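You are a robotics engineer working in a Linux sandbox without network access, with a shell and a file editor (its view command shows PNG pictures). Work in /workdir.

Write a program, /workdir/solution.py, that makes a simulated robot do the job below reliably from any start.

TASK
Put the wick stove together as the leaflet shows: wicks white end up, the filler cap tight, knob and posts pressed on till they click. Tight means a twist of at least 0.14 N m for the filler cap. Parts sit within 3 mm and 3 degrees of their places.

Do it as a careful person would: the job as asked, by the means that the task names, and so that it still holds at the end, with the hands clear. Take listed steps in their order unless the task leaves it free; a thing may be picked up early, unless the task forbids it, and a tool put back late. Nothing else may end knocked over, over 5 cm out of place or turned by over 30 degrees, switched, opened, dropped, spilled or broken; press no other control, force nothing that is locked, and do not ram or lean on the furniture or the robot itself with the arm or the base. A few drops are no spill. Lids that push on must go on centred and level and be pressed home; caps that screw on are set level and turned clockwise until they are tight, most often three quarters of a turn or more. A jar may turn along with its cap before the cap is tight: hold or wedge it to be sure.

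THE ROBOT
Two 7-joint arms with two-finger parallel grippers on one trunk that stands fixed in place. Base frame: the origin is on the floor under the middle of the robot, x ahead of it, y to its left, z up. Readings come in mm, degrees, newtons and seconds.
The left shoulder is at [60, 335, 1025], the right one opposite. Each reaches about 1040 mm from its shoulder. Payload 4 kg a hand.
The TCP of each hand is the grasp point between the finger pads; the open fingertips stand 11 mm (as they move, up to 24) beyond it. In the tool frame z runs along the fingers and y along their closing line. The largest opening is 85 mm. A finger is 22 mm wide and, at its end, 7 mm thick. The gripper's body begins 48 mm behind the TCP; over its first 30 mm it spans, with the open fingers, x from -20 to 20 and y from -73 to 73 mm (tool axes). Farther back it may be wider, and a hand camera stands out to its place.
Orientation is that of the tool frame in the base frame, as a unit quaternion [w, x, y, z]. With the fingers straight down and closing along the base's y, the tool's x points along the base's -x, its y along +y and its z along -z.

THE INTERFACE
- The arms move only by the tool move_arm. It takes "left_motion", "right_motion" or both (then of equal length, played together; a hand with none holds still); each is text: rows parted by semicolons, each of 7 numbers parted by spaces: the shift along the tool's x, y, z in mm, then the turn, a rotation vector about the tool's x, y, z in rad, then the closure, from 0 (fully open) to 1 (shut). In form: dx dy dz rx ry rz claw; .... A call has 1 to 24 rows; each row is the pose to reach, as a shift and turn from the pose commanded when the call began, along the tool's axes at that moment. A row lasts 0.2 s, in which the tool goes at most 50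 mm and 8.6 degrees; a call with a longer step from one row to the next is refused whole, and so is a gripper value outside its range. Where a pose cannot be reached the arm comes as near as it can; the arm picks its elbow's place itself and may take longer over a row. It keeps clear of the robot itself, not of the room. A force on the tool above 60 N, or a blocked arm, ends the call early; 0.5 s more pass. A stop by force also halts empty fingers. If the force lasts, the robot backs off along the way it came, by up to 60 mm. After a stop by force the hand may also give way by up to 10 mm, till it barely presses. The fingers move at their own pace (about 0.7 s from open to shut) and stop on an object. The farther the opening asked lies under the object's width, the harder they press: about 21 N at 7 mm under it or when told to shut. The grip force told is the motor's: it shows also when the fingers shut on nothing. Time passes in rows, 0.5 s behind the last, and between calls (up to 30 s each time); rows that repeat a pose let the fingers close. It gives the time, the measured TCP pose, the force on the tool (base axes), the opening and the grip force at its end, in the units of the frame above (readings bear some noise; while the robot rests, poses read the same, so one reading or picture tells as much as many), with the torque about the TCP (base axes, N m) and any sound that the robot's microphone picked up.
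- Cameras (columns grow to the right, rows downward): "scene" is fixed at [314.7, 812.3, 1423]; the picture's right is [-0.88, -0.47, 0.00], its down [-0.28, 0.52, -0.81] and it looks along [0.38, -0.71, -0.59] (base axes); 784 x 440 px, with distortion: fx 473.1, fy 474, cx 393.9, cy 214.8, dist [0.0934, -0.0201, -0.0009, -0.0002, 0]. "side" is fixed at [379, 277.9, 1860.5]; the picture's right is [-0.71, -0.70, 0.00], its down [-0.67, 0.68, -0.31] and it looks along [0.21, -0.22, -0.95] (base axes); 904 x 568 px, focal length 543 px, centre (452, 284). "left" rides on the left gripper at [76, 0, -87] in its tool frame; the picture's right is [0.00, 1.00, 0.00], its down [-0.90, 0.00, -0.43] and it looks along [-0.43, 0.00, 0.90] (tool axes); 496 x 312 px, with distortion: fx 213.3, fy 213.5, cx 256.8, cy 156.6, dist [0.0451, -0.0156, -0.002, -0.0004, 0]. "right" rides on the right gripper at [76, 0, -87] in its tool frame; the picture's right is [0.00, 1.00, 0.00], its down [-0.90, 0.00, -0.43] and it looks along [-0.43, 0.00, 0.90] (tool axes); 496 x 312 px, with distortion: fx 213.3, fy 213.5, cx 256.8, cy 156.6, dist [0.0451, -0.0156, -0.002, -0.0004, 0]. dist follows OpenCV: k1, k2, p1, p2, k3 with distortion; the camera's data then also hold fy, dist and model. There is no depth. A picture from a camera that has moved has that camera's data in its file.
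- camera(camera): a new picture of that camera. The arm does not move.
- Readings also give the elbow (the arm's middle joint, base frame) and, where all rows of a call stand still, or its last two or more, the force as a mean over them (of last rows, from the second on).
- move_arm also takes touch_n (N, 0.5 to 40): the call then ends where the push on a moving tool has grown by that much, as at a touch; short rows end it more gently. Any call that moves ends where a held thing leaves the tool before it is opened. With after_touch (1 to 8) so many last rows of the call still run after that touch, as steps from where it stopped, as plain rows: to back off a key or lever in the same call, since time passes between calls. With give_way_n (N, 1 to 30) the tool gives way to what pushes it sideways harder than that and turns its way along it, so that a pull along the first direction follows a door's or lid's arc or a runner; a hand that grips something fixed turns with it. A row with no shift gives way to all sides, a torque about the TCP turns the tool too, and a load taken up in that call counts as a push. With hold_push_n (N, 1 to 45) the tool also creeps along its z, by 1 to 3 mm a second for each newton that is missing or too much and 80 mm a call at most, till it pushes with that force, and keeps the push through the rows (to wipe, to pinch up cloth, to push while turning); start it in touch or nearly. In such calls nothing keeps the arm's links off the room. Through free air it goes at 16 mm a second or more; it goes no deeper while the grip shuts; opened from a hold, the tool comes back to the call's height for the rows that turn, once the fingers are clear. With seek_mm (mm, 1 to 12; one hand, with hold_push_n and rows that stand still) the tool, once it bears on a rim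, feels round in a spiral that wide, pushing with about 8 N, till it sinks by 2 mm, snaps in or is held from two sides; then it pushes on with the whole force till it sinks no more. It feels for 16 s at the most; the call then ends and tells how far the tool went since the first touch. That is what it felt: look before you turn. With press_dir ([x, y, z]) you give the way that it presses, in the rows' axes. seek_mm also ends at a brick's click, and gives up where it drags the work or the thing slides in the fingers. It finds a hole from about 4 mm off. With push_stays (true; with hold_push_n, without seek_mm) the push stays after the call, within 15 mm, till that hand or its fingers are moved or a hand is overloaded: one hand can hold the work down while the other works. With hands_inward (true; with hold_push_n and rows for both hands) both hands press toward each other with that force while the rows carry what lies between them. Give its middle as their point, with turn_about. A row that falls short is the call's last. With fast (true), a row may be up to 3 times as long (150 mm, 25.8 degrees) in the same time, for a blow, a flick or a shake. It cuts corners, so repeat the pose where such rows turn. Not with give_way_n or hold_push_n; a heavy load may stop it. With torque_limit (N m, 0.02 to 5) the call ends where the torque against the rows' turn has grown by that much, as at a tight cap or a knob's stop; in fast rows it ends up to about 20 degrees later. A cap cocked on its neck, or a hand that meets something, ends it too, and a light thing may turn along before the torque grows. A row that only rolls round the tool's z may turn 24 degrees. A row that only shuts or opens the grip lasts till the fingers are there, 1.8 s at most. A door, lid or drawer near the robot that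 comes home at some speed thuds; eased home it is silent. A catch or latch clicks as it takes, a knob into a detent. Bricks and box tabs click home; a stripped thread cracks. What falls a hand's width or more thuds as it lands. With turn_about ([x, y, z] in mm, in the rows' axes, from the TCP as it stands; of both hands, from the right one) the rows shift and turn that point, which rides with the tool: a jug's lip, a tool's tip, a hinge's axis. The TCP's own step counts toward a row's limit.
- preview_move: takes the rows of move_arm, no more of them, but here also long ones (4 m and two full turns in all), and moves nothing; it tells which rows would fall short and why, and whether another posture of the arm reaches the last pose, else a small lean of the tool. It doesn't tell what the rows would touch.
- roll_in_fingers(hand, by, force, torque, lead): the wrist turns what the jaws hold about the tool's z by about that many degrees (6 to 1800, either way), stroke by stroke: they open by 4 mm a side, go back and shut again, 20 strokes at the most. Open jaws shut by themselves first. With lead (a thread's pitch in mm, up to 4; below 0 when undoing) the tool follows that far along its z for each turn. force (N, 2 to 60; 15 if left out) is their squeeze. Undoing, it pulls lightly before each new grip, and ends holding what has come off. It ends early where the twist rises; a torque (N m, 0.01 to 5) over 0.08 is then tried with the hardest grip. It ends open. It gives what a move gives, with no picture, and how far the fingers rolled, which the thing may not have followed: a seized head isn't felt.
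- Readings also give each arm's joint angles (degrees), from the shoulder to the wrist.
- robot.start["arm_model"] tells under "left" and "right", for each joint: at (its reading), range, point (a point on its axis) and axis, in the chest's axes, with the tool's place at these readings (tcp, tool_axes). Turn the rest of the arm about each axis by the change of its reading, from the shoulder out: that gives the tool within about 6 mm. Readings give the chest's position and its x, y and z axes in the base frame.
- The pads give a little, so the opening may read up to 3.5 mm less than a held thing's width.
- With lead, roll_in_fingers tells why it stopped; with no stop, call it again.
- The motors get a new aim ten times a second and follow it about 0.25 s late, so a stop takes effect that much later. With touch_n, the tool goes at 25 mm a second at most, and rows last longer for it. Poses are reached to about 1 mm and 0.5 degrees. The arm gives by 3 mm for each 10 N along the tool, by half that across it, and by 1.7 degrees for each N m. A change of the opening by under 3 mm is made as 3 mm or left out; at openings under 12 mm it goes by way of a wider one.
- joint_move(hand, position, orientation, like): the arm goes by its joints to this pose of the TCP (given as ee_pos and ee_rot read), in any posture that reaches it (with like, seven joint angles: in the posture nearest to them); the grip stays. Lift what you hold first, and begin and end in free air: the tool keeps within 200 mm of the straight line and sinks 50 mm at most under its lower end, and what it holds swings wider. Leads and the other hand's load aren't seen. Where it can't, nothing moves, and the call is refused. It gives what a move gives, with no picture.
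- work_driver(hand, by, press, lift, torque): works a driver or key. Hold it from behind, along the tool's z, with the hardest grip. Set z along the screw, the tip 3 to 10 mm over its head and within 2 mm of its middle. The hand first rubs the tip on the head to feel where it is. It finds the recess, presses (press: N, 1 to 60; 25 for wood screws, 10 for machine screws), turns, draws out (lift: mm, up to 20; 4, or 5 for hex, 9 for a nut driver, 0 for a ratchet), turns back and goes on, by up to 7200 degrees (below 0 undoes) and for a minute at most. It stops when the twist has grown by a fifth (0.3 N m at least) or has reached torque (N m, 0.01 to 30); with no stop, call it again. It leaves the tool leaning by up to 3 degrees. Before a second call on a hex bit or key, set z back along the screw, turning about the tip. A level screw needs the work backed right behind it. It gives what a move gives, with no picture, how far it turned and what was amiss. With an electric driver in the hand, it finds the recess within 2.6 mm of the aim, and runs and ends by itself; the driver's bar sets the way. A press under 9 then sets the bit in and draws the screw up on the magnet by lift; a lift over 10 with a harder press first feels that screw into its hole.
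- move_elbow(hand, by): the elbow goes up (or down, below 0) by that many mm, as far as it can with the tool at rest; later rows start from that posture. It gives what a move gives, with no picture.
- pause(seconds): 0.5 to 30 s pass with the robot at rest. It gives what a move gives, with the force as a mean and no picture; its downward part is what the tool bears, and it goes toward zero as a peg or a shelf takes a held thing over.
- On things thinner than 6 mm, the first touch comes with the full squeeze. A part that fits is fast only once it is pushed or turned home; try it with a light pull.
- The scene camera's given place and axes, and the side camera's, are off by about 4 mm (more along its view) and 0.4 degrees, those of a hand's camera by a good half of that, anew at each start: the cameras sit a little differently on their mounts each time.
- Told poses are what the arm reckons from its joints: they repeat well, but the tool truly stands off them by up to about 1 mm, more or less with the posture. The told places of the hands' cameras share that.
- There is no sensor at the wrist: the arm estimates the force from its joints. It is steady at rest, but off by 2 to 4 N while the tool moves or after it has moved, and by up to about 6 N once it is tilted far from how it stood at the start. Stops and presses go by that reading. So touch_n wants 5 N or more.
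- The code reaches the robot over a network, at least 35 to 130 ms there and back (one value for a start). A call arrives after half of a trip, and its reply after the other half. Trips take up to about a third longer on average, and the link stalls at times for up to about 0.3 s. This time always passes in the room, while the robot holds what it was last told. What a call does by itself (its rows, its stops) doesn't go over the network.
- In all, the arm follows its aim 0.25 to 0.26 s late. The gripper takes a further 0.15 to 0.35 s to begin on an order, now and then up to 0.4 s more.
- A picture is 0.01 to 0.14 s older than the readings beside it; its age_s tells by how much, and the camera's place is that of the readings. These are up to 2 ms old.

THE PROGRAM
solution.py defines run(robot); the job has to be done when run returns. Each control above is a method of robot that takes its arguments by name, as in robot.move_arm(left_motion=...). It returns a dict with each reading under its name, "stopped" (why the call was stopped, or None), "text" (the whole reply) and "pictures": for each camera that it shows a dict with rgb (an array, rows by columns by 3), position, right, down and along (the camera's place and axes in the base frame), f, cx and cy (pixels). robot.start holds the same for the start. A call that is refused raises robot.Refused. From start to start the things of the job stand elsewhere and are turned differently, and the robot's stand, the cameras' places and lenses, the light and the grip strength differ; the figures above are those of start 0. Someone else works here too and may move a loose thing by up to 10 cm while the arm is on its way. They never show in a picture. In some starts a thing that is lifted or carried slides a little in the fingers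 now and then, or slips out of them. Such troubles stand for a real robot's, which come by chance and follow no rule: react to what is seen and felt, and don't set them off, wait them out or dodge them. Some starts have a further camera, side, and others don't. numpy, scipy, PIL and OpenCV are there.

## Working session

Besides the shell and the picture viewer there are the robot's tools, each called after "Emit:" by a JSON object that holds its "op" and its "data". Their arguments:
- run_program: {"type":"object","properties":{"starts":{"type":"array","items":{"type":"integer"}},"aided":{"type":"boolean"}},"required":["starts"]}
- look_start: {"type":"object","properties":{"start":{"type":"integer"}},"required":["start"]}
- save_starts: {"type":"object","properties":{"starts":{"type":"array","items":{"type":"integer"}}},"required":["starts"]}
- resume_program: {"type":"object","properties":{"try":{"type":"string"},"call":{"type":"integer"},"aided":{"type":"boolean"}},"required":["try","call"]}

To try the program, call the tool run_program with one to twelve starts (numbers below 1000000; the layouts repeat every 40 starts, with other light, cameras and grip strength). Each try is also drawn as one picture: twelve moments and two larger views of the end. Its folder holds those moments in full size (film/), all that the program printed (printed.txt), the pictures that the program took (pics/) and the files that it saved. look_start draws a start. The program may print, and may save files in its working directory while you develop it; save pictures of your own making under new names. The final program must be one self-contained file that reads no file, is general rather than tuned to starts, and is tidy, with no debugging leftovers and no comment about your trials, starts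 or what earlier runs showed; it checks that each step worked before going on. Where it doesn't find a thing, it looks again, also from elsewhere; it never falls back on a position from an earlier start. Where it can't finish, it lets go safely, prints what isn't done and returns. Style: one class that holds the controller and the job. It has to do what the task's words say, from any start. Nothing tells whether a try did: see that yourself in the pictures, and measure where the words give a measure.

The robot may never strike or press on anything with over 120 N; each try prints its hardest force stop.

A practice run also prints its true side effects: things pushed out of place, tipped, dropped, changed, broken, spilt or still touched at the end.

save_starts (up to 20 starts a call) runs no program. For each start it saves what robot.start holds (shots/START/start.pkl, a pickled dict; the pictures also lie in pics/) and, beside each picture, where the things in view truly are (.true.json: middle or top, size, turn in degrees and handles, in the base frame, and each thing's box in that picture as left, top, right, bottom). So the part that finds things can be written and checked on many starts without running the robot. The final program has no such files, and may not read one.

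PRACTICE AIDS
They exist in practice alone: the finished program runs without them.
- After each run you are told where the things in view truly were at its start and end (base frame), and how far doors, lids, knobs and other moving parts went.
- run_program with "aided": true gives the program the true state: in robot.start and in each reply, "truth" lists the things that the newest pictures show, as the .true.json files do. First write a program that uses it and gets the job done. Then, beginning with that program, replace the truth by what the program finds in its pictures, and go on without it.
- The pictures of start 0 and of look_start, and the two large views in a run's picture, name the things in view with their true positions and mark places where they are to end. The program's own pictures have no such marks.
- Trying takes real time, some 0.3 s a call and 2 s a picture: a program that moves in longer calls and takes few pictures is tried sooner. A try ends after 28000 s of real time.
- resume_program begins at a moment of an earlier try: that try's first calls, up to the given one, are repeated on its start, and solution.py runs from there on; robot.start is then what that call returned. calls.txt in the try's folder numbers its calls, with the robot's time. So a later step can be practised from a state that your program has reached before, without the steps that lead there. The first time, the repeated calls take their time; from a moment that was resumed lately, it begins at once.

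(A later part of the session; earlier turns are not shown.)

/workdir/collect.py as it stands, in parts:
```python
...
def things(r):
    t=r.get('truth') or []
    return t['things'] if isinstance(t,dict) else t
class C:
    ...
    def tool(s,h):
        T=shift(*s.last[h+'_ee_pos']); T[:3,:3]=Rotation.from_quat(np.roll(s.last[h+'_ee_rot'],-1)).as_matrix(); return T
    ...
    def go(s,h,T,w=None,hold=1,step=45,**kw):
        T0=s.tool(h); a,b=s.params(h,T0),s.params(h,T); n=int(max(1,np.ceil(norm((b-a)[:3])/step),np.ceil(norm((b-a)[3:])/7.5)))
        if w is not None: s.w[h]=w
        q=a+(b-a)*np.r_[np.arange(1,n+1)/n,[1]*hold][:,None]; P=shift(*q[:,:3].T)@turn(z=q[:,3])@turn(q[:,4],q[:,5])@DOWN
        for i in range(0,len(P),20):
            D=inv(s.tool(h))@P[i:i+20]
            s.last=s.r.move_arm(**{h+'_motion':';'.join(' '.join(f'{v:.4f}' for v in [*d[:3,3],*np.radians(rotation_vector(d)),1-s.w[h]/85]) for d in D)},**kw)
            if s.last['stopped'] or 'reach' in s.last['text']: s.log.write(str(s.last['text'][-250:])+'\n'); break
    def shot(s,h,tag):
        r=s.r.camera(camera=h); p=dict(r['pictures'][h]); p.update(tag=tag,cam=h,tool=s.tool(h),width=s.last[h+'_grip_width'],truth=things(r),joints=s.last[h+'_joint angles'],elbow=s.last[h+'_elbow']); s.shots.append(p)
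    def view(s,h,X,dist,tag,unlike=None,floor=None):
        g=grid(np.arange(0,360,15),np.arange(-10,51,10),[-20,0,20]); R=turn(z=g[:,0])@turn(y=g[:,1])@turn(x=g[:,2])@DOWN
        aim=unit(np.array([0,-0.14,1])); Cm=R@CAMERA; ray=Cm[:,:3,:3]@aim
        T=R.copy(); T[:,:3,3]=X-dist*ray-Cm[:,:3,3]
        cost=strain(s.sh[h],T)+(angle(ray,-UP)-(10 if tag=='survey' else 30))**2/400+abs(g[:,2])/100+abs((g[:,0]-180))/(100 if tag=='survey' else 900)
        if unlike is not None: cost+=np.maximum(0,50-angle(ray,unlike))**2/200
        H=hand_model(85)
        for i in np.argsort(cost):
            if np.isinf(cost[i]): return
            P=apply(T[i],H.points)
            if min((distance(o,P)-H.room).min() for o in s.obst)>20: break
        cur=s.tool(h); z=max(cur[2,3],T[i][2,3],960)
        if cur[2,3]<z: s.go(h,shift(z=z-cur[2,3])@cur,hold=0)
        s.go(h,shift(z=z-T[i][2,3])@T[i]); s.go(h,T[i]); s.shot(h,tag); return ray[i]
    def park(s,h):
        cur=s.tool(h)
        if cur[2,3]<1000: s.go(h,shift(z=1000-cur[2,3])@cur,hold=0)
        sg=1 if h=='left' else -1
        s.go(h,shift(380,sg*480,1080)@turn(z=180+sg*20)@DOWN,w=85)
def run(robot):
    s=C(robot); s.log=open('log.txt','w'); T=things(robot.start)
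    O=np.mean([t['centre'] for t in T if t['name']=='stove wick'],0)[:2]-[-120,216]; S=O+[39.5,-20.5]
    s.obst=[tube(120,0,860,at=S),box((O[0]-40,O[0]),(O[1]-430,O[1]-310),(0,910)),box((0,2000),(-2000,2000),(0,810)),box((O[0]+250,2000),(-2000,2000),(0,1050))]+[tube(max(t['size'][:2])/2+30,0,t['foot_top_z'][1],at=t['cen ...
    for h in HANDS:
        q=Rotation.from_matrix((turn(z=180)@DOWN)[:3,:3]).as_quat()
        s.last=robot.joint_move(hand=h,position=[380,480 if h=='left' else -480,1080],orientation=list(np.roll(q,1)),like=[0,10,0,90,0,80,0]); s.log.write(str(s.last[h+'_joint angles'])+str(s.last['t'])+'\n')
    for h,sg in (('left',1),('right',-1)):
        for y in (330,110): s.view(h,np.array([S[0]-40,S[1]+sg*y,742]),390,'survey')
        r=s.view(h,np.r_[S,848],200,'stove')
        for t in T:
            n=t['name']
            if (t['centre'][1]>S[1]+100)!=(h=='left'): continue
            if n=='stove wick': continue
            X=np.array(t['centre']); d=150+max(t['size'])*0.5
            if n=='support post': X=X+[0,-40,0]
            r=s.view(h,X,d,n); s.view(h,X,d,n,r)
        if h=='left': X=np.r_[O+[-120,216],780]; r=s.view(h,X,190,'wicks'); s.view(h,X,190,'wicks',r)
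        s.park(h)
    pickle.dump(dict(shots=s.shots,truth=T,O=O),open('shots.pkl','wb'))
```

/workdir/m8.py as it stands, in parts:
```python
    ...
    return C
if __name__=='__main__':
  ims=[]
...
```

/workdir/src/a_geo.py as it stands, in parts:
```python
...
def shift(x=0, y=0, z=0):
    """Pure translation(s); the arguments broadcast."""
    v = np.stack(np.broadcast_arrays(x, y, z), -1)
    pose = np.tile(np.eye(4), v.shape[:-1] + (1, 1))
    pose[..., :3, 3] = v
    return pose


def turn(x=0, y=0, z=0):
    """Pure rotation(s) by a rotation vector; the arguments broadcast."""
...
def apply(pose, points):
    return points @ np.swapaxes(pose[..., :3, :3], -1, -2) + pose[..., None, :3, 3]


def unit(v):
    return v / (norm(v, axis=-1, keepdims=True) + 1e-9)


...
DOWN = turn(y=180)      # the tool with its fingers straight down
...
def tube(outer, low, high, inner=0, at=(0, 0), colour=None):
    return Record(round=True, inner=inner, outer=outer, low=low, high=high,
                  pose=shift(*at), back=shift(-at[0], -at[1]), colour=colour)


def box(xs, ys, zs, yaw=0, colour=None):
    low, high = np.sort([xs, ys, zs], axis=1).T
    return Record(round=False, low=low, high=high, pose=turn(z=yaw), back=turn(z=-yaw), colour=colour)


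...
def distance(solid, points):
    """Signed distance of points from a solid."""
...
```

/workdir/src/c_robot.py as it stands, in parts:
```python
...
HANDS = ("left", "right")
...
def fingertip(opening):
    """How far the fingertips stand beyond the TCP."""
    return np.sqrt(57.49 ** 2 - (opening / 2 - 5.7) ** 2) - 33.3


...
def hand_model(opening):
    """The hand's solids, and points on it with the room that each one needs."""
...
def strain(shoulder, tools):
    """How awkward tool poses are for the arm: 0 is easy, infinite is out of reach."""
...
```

```bash
cd /workdir; cat runs/014_start9/log.txt; cat > mont.py <<'EOF'
import sys,cv2,numpy as np,pickle
def mont(ims,cols,sc=1,out='v/a.png'):
    ims=[cv2.resize(i,None,fx=sc,fy=sc,interpolation=cv2.INTER_CUBIC if sc>1 else cv2.INTER_AREA) for i in ims]
    h=max(i.shape[0] for i in ims);w=max(i.shape[1] for i in ims)
    ims=[cv2.copyMakeBorder(i,0,h-i.shape[0],0,w-i.shape[1],0) for i in ims]
    while len(ims)%cols: ims.append(ims[0]*0)
    cv2.imwrite(out,np.vstack([np.hstack(ims[i:i+cols]) for i in range(0,len(ims),cols)]))
if __name__=='__main__':
    S=pickle.load(open(sys.argv[1],'rb')); cols=int(sys.argv[2]); sc=float(sys.argv[3])
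    if isinstance(S,dict): S=S['shots']
    idx=[int(a) for a in sys.argv[4:]] or range(len(S))
    ims=[]
    for i in idx:
        im=S[i]['rgb'][:,:,::-1].copy(); cv2.putText(im,f"{i} {S[i].get('tag','')}",(2,16),0,0.55,(0,255,255),1); ims.append(im)
    mont(ims,cols,sc)
EOF
python3 mont.py runs/014_start9/shots.pkl 4 0.8; python3 -c "
import pickle
for v in pickle.load(open('runs/014_start9/shots.pkl','rb'))['shots']: print(v['tag'],v['joints'],v['elbow'][2])" | awk 'NR%3==1'
```

```text
[-22.4, 5.9, 3.3, 94.0, -0.2, 80.2, 25.5]6.4
[-19.1, 5.8, 7.0, 94.1, -0.7, 80.2, 26.2]12.8
row 8: joint 4, 6 at its end (1 is at the shoulder); short by 4.0 mm and 7.0 degrees)
right joints allow a turn about the tool's z of: [190.0, -150.0]
chest position: [0.1, -0.1, 1024.9]
chest axes: [[1.0, 0.0, 0.0], [0.0, 1.0, 0.0], [0.0, 0.0, 1.0]]
row 2: joint 4, 6 at its end (1 is at the shoulder); short by 4.0 mm and 7.0 degrees)
right joints allow a turn about the tool's z of: [200.0, -140.0]
chest position: [0.1, -0.1, 1024.9]
chest axes: [[1.0, 0.0, 0.0], [0.0, 1.0, 0.0], [0.0, 0.0, 1.0]]
survey [-14.1, 29.6, 0.8, 70.7, -3.0, 69.8, 15.7] 1391.1
pan support [-9.2, 51.4, -9.1, 53.8, 17.4, 77.9, 74.0] 1287.9
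wicks [-1.7, 28.0, 13.3, 105.9, -22.3, 45.9, -91.1] 1396.1
stove [35.5, 47.6, -3.1, 55.8, -0.3, 56.7, -82.1] 1308.9
outer chimney [15.1, 58.9, -15.3, 47.1, 18.4, 55.7, -14.0] 1243.1
heat shield [5.8, 72.8, -110.7, 2.0, 101.9, 116.5, 30.8] 1155.0
```

View /workdir/v/a.png

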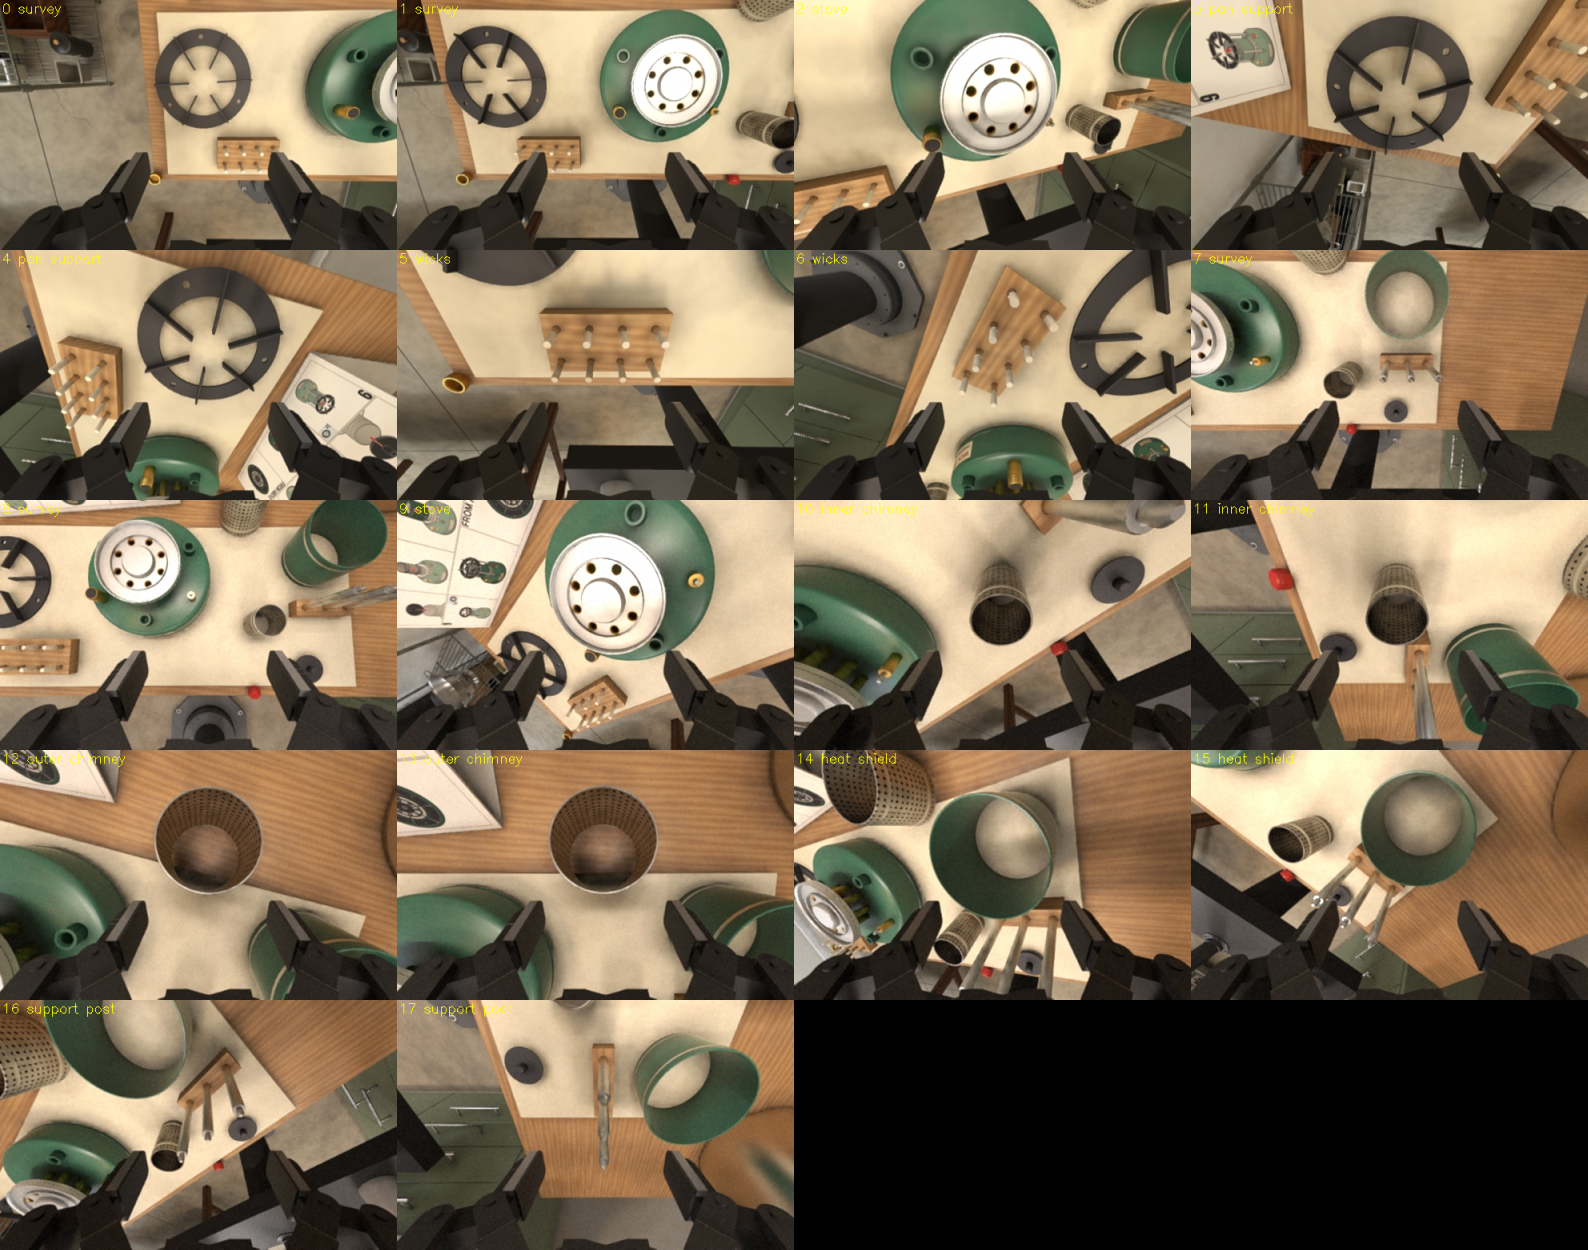

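```bash
cd /workdir; python3 - <<'EOF'
s=open('collect.py').read()
s=s.replace("cost=strain(s.sh[h],T)+","up=T.copy(); up[:,2,3]=np.maximum(up[:,2,3],950)\n        cost=strain(s.sh[h],T)+0.3*strain(s.sh[h],up)+")
s=s.replace("cur=s.tool(h); z=max(cur[2,3],T[i][2,3],960)\n        if cur[2,3]<z: s.go(h,shift(z=z-cur[2,3])@cur,hold=0)\n        s.go(h,shift(z=z-T[i][2,3])@T[i]); s.go(h,T[i]); s.shot(h,tag); return ray[i]",
"s.to(h,T[i]); s.shot(h,tag); return ray[i]\n    def to(s,h,T,w=None):\n        cur=s.tool(h)\n        if cur[2,3]<950: s.go(h,shift(z=950-cur[2,3])@cur,hold=0)\n        if T[2,3]<950: s.go(h,shift(z=950-T[2,3])@T,hold=0,w=w)\n        s.go(h,T,w=w)")
s=s.replace("if cur[2,3]<1000: s.go(h,shift(z=1000-cur[2,3])@cur,hold=0)","if cur[2,3]<950: s.go(h,shift(z=950-cur[2,3])@cur,hold=0)")
s=s[:s.index('def run(robot)')]+'''
def run(robot):
    s=C(robot); s.log=open('log.txt','w'); T=things(robot.start)
    O=np.mean([t['centre'] for t in T if t['name']=='stove wick'],0)[:2]-[-120,216]; S=O+[39.5,-20.5]
    rng=np.random.default_rng(int(sum(abs(t['centre'][0]*t['yaw']) for t in T)))
    def obst(T,skip=None): s.obst=[tube(120,0,806,at=S),tube(70,0,858,at=S),box((O[0]-27,O[0]-13),(O[1]-417,O[1]-(360 if skip and skip['name']=='support post' else 323)),(0,907)),box((O[0]+270,2000),(-2000,2000),(0,1050))]+[tube(max(t['size'][:2])/2+(10 if t['tilt'] else 0),0,t['foot_top_z'][1],at=t['centre'][:2]) for t in T if t is not skip]
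    obst(T)
    for h in HANDS:
        q=Rotation.from_matrix((turn(z=180)@DOWN)[:3,:3]).as_quat()
        s.last=robot.joint_move(hand=h,position=[380,480 if h=='left' else -480,1080],orientation=list(np.roll(q,1)),like=[0,10,0,90,0,80,0])
    def tour(T,only,tag):
      for h,sg in (('left',1),('right',-1)):
        for y in (340,110): s.view(h,np.array([S[0]-30,S[1]+sg*y,742]),440,'survey'); s.shots[-1]['phase']=tag
        n0=len(s.shots)
        if not tag: r=s.view(h,np.r_[S,848],210,'stove')
        for t in only:
            n=t['name']
            if (t['centre'][1]>S[1]+60)!=(h=='left') or t['centre'][2]<700: continue
            X=np.array(t['centre']); d=175+max(t['size'])*0.4
            if n=='support post' and not tag: X=X+[0,-40,0]
            k=len(s.shots); r=s.view(h,X,d,n); s.view(h,X,d,n,r)
            for v in s.shots[k:]: v['of']=t
        if h=='left' and not tag: X=np.r_[O+[-120,216],780]; r=s.view(h,X,190,'wicks')
        for v in s.shots[n0:]: v['phase']=tag
        s.park(h)
    tour(T,[t for t in T if t['name']!='stove wick'],0)
    # let some parts fall
    W=[t for t in T if t['name']=='stove wick']
    pick=[W[0],W[7],W[3]]+[t for t in T if t['name']=='support post']+[t for t in T if t['name'] in rng.choice(['wick knob','filler cap','flame spreader','inner chimney'],2,replace=False) and not t['tilt']]
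    for t in pick:
        n=t['name']; h='left' if t['centre'][1]>S[1]+60 else 'right'; obst(T,t)
        w,low={'stove wick':(8,46),'support post':(12,130),'wick knob':(26,3),'filler cap':(30,3),'flame spreader':(12,11),'inner chimney':(58,60)}[n]
        P=shift(*t['centre'][:2],t['foot_top_z'][0]+low+fingertip(w))@turn(z=np.arange(0,360,15))@DOWN; H=hand_model(w+14)
        c=strain(s.sh[h],P)+strain(s.sh[h],shift(z=100)@P)+[0 if min((distance(o,apply(p,H.points))-H.room).min() for o in s.obst)>3 else np.inf for p in P]
        if np.isinf(c.min()): continue
        p=P[c.argmin()]; s.to(h,shift(z=50)@p,w=w+14); s.go(h,shift(z=50)@p); s.shot(h,'hover '+n); s.go(h,p,step=20,touch_n=8); s.go(h,p,w=0,hold=2)
        q=shift(z=max(885-t['foot_top_z'][0],0) if n!='support post' else 90)@p; s.go(h,q); s.shot(h,'held '+n)
        f=rng.uniform(0.2,1.0 if n=='stove wick' else 0.6); q=shift(*(S-q[:2,3])*f)@q
        if np.isfinite(strain(s.sh[h],q)): s.go(h,q); s.shot(h,'held '+n)
        s.go(h,s.tool(h),w=85,hold=3); s.park(h)
    T2=[]
    for c in ('scene','side'):
        try: r=robot.camera(camera=c)
        except robot.Refused: continue
        s.shots.append(dict(r['pictures'][c],tag=c,cam=c,phase=1))
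        T2+=[t for t in things(r) if t['centre'] not in [u['centre'] for u in T2]]
    obst(T2)
    tour(T2,[t for t in T2 if min(norm(np.array(t['centre'])-u['centre']) for u in T if u['name']==t['name'])>10],1)
    pickle.dump(dict(shots=s.shots,truth=[T,T2],O=O),open('shots.pkl','wb'))
'''
open('collect.py','w').write(s)
EOF
cat src/a_geo.py src/b_models.py src/c_robot.py collect.py > solution.py
```

```text
(no output)
```

Emit:
{"op": "run_program", "data": {"starts": [9,5,13,27], "aided": true}}

```text
start 9: the program ran to its end; ended at 300 s after 199 calls; force stops 0; side effects: none; picture: runs/015_start9/film.png
truly, at the start (base frame, mm): stove wick middle [484.0, 420.0, 774.0], turned -90.0 degrees; stove wick middle [484.0, 384.0, 774.0], turned -90.0 degrees; stove wick middle [484.0, 348.0, 774.0], turned -90.0 degrees; stove wick middle [484.0, 312.0, 774.0], turned -90.0 degrees; stove wick middle [524.0, 420.0, 774.0], turned -90.0 degrees; stove wick middle [524.0, 384.0, 774.0], turned -90.0 degrees; stove wick middle [524.0, 348.0, 774.0], turned -90.0 degrees; stove wick middle [524.0, 312.0, 774.0], turned -90.0 degrees; inner chimney middle [572.0, -91.0, 784.0], turned -139.0 degrees; outer chimney middle [829.0, -59.0, 783.0], turned -97.0 degrees; heat shield middle [719.0, -215.0, 794.0], turned -90.0 degrees; flame spreader middle [477.0, -197.0, 755.0], turned 59.0 degrees; pan support middle [666.0, 469.0, 752.0], turned 93.0 degrees; filler cap middle [427.0, 594.0, 738.0], turned 130.0 degrees; wick knob middle [426.0, -83.0, 745.0], turned -62.0 degrees; support post middle [604.0, -180.0, 824.0], turned -90.0 degrees
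truly, at the end (base frame, mm): stove wick middle [568.0, 337.0, 746.0], turned -14.0 degrees; stove wick middle [484.0, 384.0, 774.0], turned -90.0 degrees; stove wick middle [484.0, 348.0, 774.0], turned -90.0 degrees; stove wick middle [524.0, 272.0, 774.0], turned -88.0 degrees; stove wick middle [524.0, 420.0, 774.0], turned -90.0 degrees; stove wick middle [524.0, 384.0, 774.0], turned -90.0 degrees; stove wick middle [524.0, 348.0, 774.0], turned -90.0 degrees; stove wick middle [580.0, 239.0, 774.0], turned -90.0 degrees; inner chimney middle [572.0, -91.0, 784.0], turned -139.0 degrees; outer chimney middle [874.0, -136.0, 775.0], turned -115.0 degrees; heat shield middle [719.0, -215.0, 794.0], turned -90.0 degrees; flame spreader middle [506.0, -21.0, 755.0], turned 65.0 degrees; pan support middle [666.0, 469.0, 752.0], turned 93.0 degrees; filler cap middle [427.0, 594.0, 738.0], turned 130.0 degrees; wick knob middle [426.0, -83.0, 745.0], turned -62.0 degrees; support post middle [630.0, -49.0, 824.0], turned -99.0 degrees

start 5: the program ran to its end; ended at 269 s after 169 calls; force stops 0; side effects: none; picture: runs/015_start5/film.png
truly, at the start (base frame, mm): stove wick middle [434.0, 420.0, 774.0], turned -90.0 degrees; stove wick middle [434.0, 384.0, 774.0], turned -90.0 degrees; stove wick middle [434.0, 348.0, 774.0], turned -90.0 degrees; stove wick middle [434.0, 312.0, 774.0], turned -90.0 degrees; stove wick middle [474.0, 420.0, 774.0], turned -90.0 degrees; stove wick middle [474.0, 384.0, 774.0], turned -90.0 degrees; stove wick middle [474.0, 348.0, 774.0], turned -90.0 degrees; stove wick middle [474.0, 312.0, 774.0], turned -90.0 degrees; inner chimney middle [516.0, -48.0, 784.0], turned -6.0 degrees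; outer chimney middle [708.0, -76.0, 787.0], turned -17.0 degrees; heat shield middle [669.0, -215.0, 794.0], turned -90.0 degrees; flame spreader middle [424.0, -178.0, 755.0], turned -95.0 degrees; pan support middle [646.0, 488.0, 752.0], turned 143.0 degrees; filler cap middle [445.0, 467.0, 750.0], turned -84.0 degrees; wick knob middle [427.0, -310.0, 743.0], turned -176.0 degrees; support post middle [554.0, -180.0, 824.0], turned -90.0 degrees
truly, at the end (base frame, mm): stove wick middle [608.0, 139.0, 890.0], turned -90.0 degrees; stove wick middle [434.0, 384.0, 774.0], turned -90.0 degrees; stove wick middle [434.0, 348.0, 774.0], turned -90.0 degrees; stove wick middle [481.0, 265.0, 774.0], turned -92.0 degrees; stove wick middle [474.0, 420.0, 774.0], turned -90.0 degrees; stove wick middle [474.0, 384.0, 774.0], turned -90.0 degrees; stove wick middle [474.0, 348.0, 774.0], turned -90.0 degrees; stove wick middle [506.0, 270.0, 774.0], turned -86.0 degrees; inner chimney middle [516.0, -48.0, 784.0], turned -6.0 degrees; outer chimney middle [708.0, -76.0, 787.0], turned -17.0 degrees; heat shield middle [669.0, -215.0, 794.0], turned -90.0 degrees; flame spreader middle [424.0, -178.0, 755.0], turned -95.0 degrees; pan support middle [646.0, 488.0, 752.0], turned 143.0 degrees; filler cap middle [445.0, 467.0, 750.0], turned -84.0 degrees; wick knob middle [427.0, -310.0, 743.0], turned -176.0 degrees; support post middle [581.0, -38.0, 824.0], turned -99.0 degrees

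start 13: the program ran to its end; ended at 300 s after 190 calls; force stops 0; side effects: none; picture: runs/015_start13/film.png
truly, at the start (base frame, mm): stove wick middle [484.0, 320.0, 774.0], turned -90.0 degrees; stove wick middle [484.0, 284.0, 774.0], turned -90.0 degrees; stove wick middle [484.0, 248.0, 774.0], turned -90.0 degrees; stove wick middle [484.0, 212.0, 774.0], turned -90.0 degrees; stove wick middle [524.0, 320.0, 774.0], turned -90.0 degrees; stove wick middle [524.0, 284.0, 774.0], turned -90.0 degrees; stove wick middle [524.0, 248.0, 774.0], turned -90.0 degrees; stove wick middle [524.0, 212.0, 774.0], turned -90.0 degrees; inner chimney middle [455.0, -249.0, 784.0], turned -132.0 degrees; outer chimney middle [620.0, -175.0, 787.0], turned -98.0 degrees; heat shield middle [811.0, -204.0, 793.0], turned 165.0 degrees; flame spreader middle [505.0, -409.0, 752.0], turned 112.0 degrees; pan support middle [702.0, 332.0, 752.0], turned 2.0 degrees; filler cap middle [446.0, 446.0, 750.0], turned 165.0 degrees; wick knob middle [513.0, 99.0, 750.0], turned 128.0 degrees; support post middle [604.0, -280.0, 824.0], turned -90.0 degrees
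truly, at the end (base frame, mm): stove wick middle [620.0, 97.0, 836.0], turned -92.0 degrees; stove wick middle [484.0, 284.0, 774.0], turned -90.0 degrees; stove wick middle [484.0, 248.0, 774.0], turned -90.0 degrees; stove wick middle [659.0, 36.0, 862.0], turned -132.0 degrees; stove wick middle [524.0, 320.0, 774.0], turned -90.0 degrees; stove wick middle [525.0, 284.0, 774.0], turned -93.0 degrees; stove wick middle [524.0, 248.0, 774.0], turned -90.0 degrees; stove wick middle [566.0, 167.0, 746.0], turned -145.0 degrees; inner chimney middle [455.0, -249.0, 784.0], turned -132.0 degrees; outer chimney middle [620.0, -175.0, 787.0], turned -98.0 degrees; heat shield middle [811.0, -204.0, 793.0], turned 165.0 degrees; flame spreader middle [505.0, -409.0, 752.0], turned 112.0 degrees; pan support middle [702.0, 332.0, 752.0], turned 2.0 degrees; filler cap middle [612.0, 294.0, 754.0], turned 120.0 degrees; wick knob middle [513.0, 99.0, 750.0], turned 128.0 degrees; support post middle [636.0, -109.0, 824.0], turned -96.0 degrees

start 27: the program ran to its end; ended at 332 s after 211 calls; force stops 0; side effects: none; picture: runs/015_start27/film.png
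truly, at the start (base frame, mm): stove wick middle [534.0, 270.0, 774.0], turned -90.0 degrees; stove wick middle [534.0, 234.0, 774.0], turned -90.0 degrees; stove wick middle [534.0, 198.0, 774.0], turned -90.0 degrees; stove wick middle [534.0, 162.0, 774.0], turned -90.0 degrees; stove wick middle [574.0, 270.0, 774.0], turned -90.0 degrees; stove wick middle [574.0, 234.0, 774.0], turned -90.0 degrees; stove wick middle [574.0, 198.0, 774.0], turned -90.0 degrees; stove wick middle [574.0, 162.0, 774.0], turned -90.0 degrees; inner chimney middle [570.0, -518.0, 758.0], turned -1.0 degrees; outer chimney middle [784.0, -220.0, 787.0], turned -90.0 degrees; heat shield middle [752.0, -402.0, 794.0], turned -3.0 degrees; flame spreader middle [526.0, -233.0, 755.0], turned 167.0 degrees; pan support middle [744.0, 290.0, 752.0], turned 78.0 degrees; filler cap middle [502.0, 378.0, 750.0], turned 42.0 degrees; wick knob middle [543.0, 120.0, 750.0], turned 124.0 degrees; support post middle [654.0, -330.0, 824.0], turned -90.0 degrees
truly, at the end (base frame, mm): stove wick middle [630.0, 184.0, 746.0], turned -90.0 degrees; stove wick middle [534.0, 234.0, 774.0], turned -90.0 degrees; stove wick middle [534.0, 198.0, 774.0], turned -90.0 degrees; stove wick middle [578.0, 118.0, 774.0], turned -93.0 degrees; stove wick middle [574.0, 270.0, 774.0], turned -90.0 degrees; stove wick middle [574.0, 234.0, 774.0], turned -90.0 degrees; stove wick middle [574.0, 198.0, 774.0], turned -90.0 degrees; stove wick middle [637.0, 79.0, 774.0], turned -92.0 degrees; inner chimney middle [570.0, -518.0, 758.0], turned -1.0 degrees; outer chimney middle [784.0, -220.0, 787.0], turned -90.0 degrees; heat shield middle [752.0, -402.0, 794.0], turned -3.0 degrees; flame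 spreader middle [615.0, -130.0, 755.0], turned 154.0 degrees; pan support middle [744.0, 290.0, 752.0], turned 78.0 degrees; filler cap middle [550.0, 324.0, 750.0], turned -38.0 degrees; wick knob middle [543.0, 120.0, 750.0], turned 124.0 degrees; support post middle [675.0, -224.0, 824.0], turned -82.0 degrees
```

```bash
cd /workdir; python3 - <<'EOF'
s=open('collect.py').read()
s=s.replace("s.go(h,s.tool(h),w=85,hold=3); s.park(h)","cur=s.tool(h); d=unit(np.r_[S-cur[:2,3],0])*70*(1 if norm(S-cur[:2,3])>170 else -1); s.go(h,shift(*d)@shift(z=10)@cur,w=min(85,w+30),hold=1,step=14); s.park(h)")
open('collect.py','w').write(s)
EOF
cat src/a_geo.py src/b_models.py src/c_robot.py collect.py > solution.py; python3 mont.py runs/015_start13/shots.pkl 6 0.55
```

```text
(no output)
```

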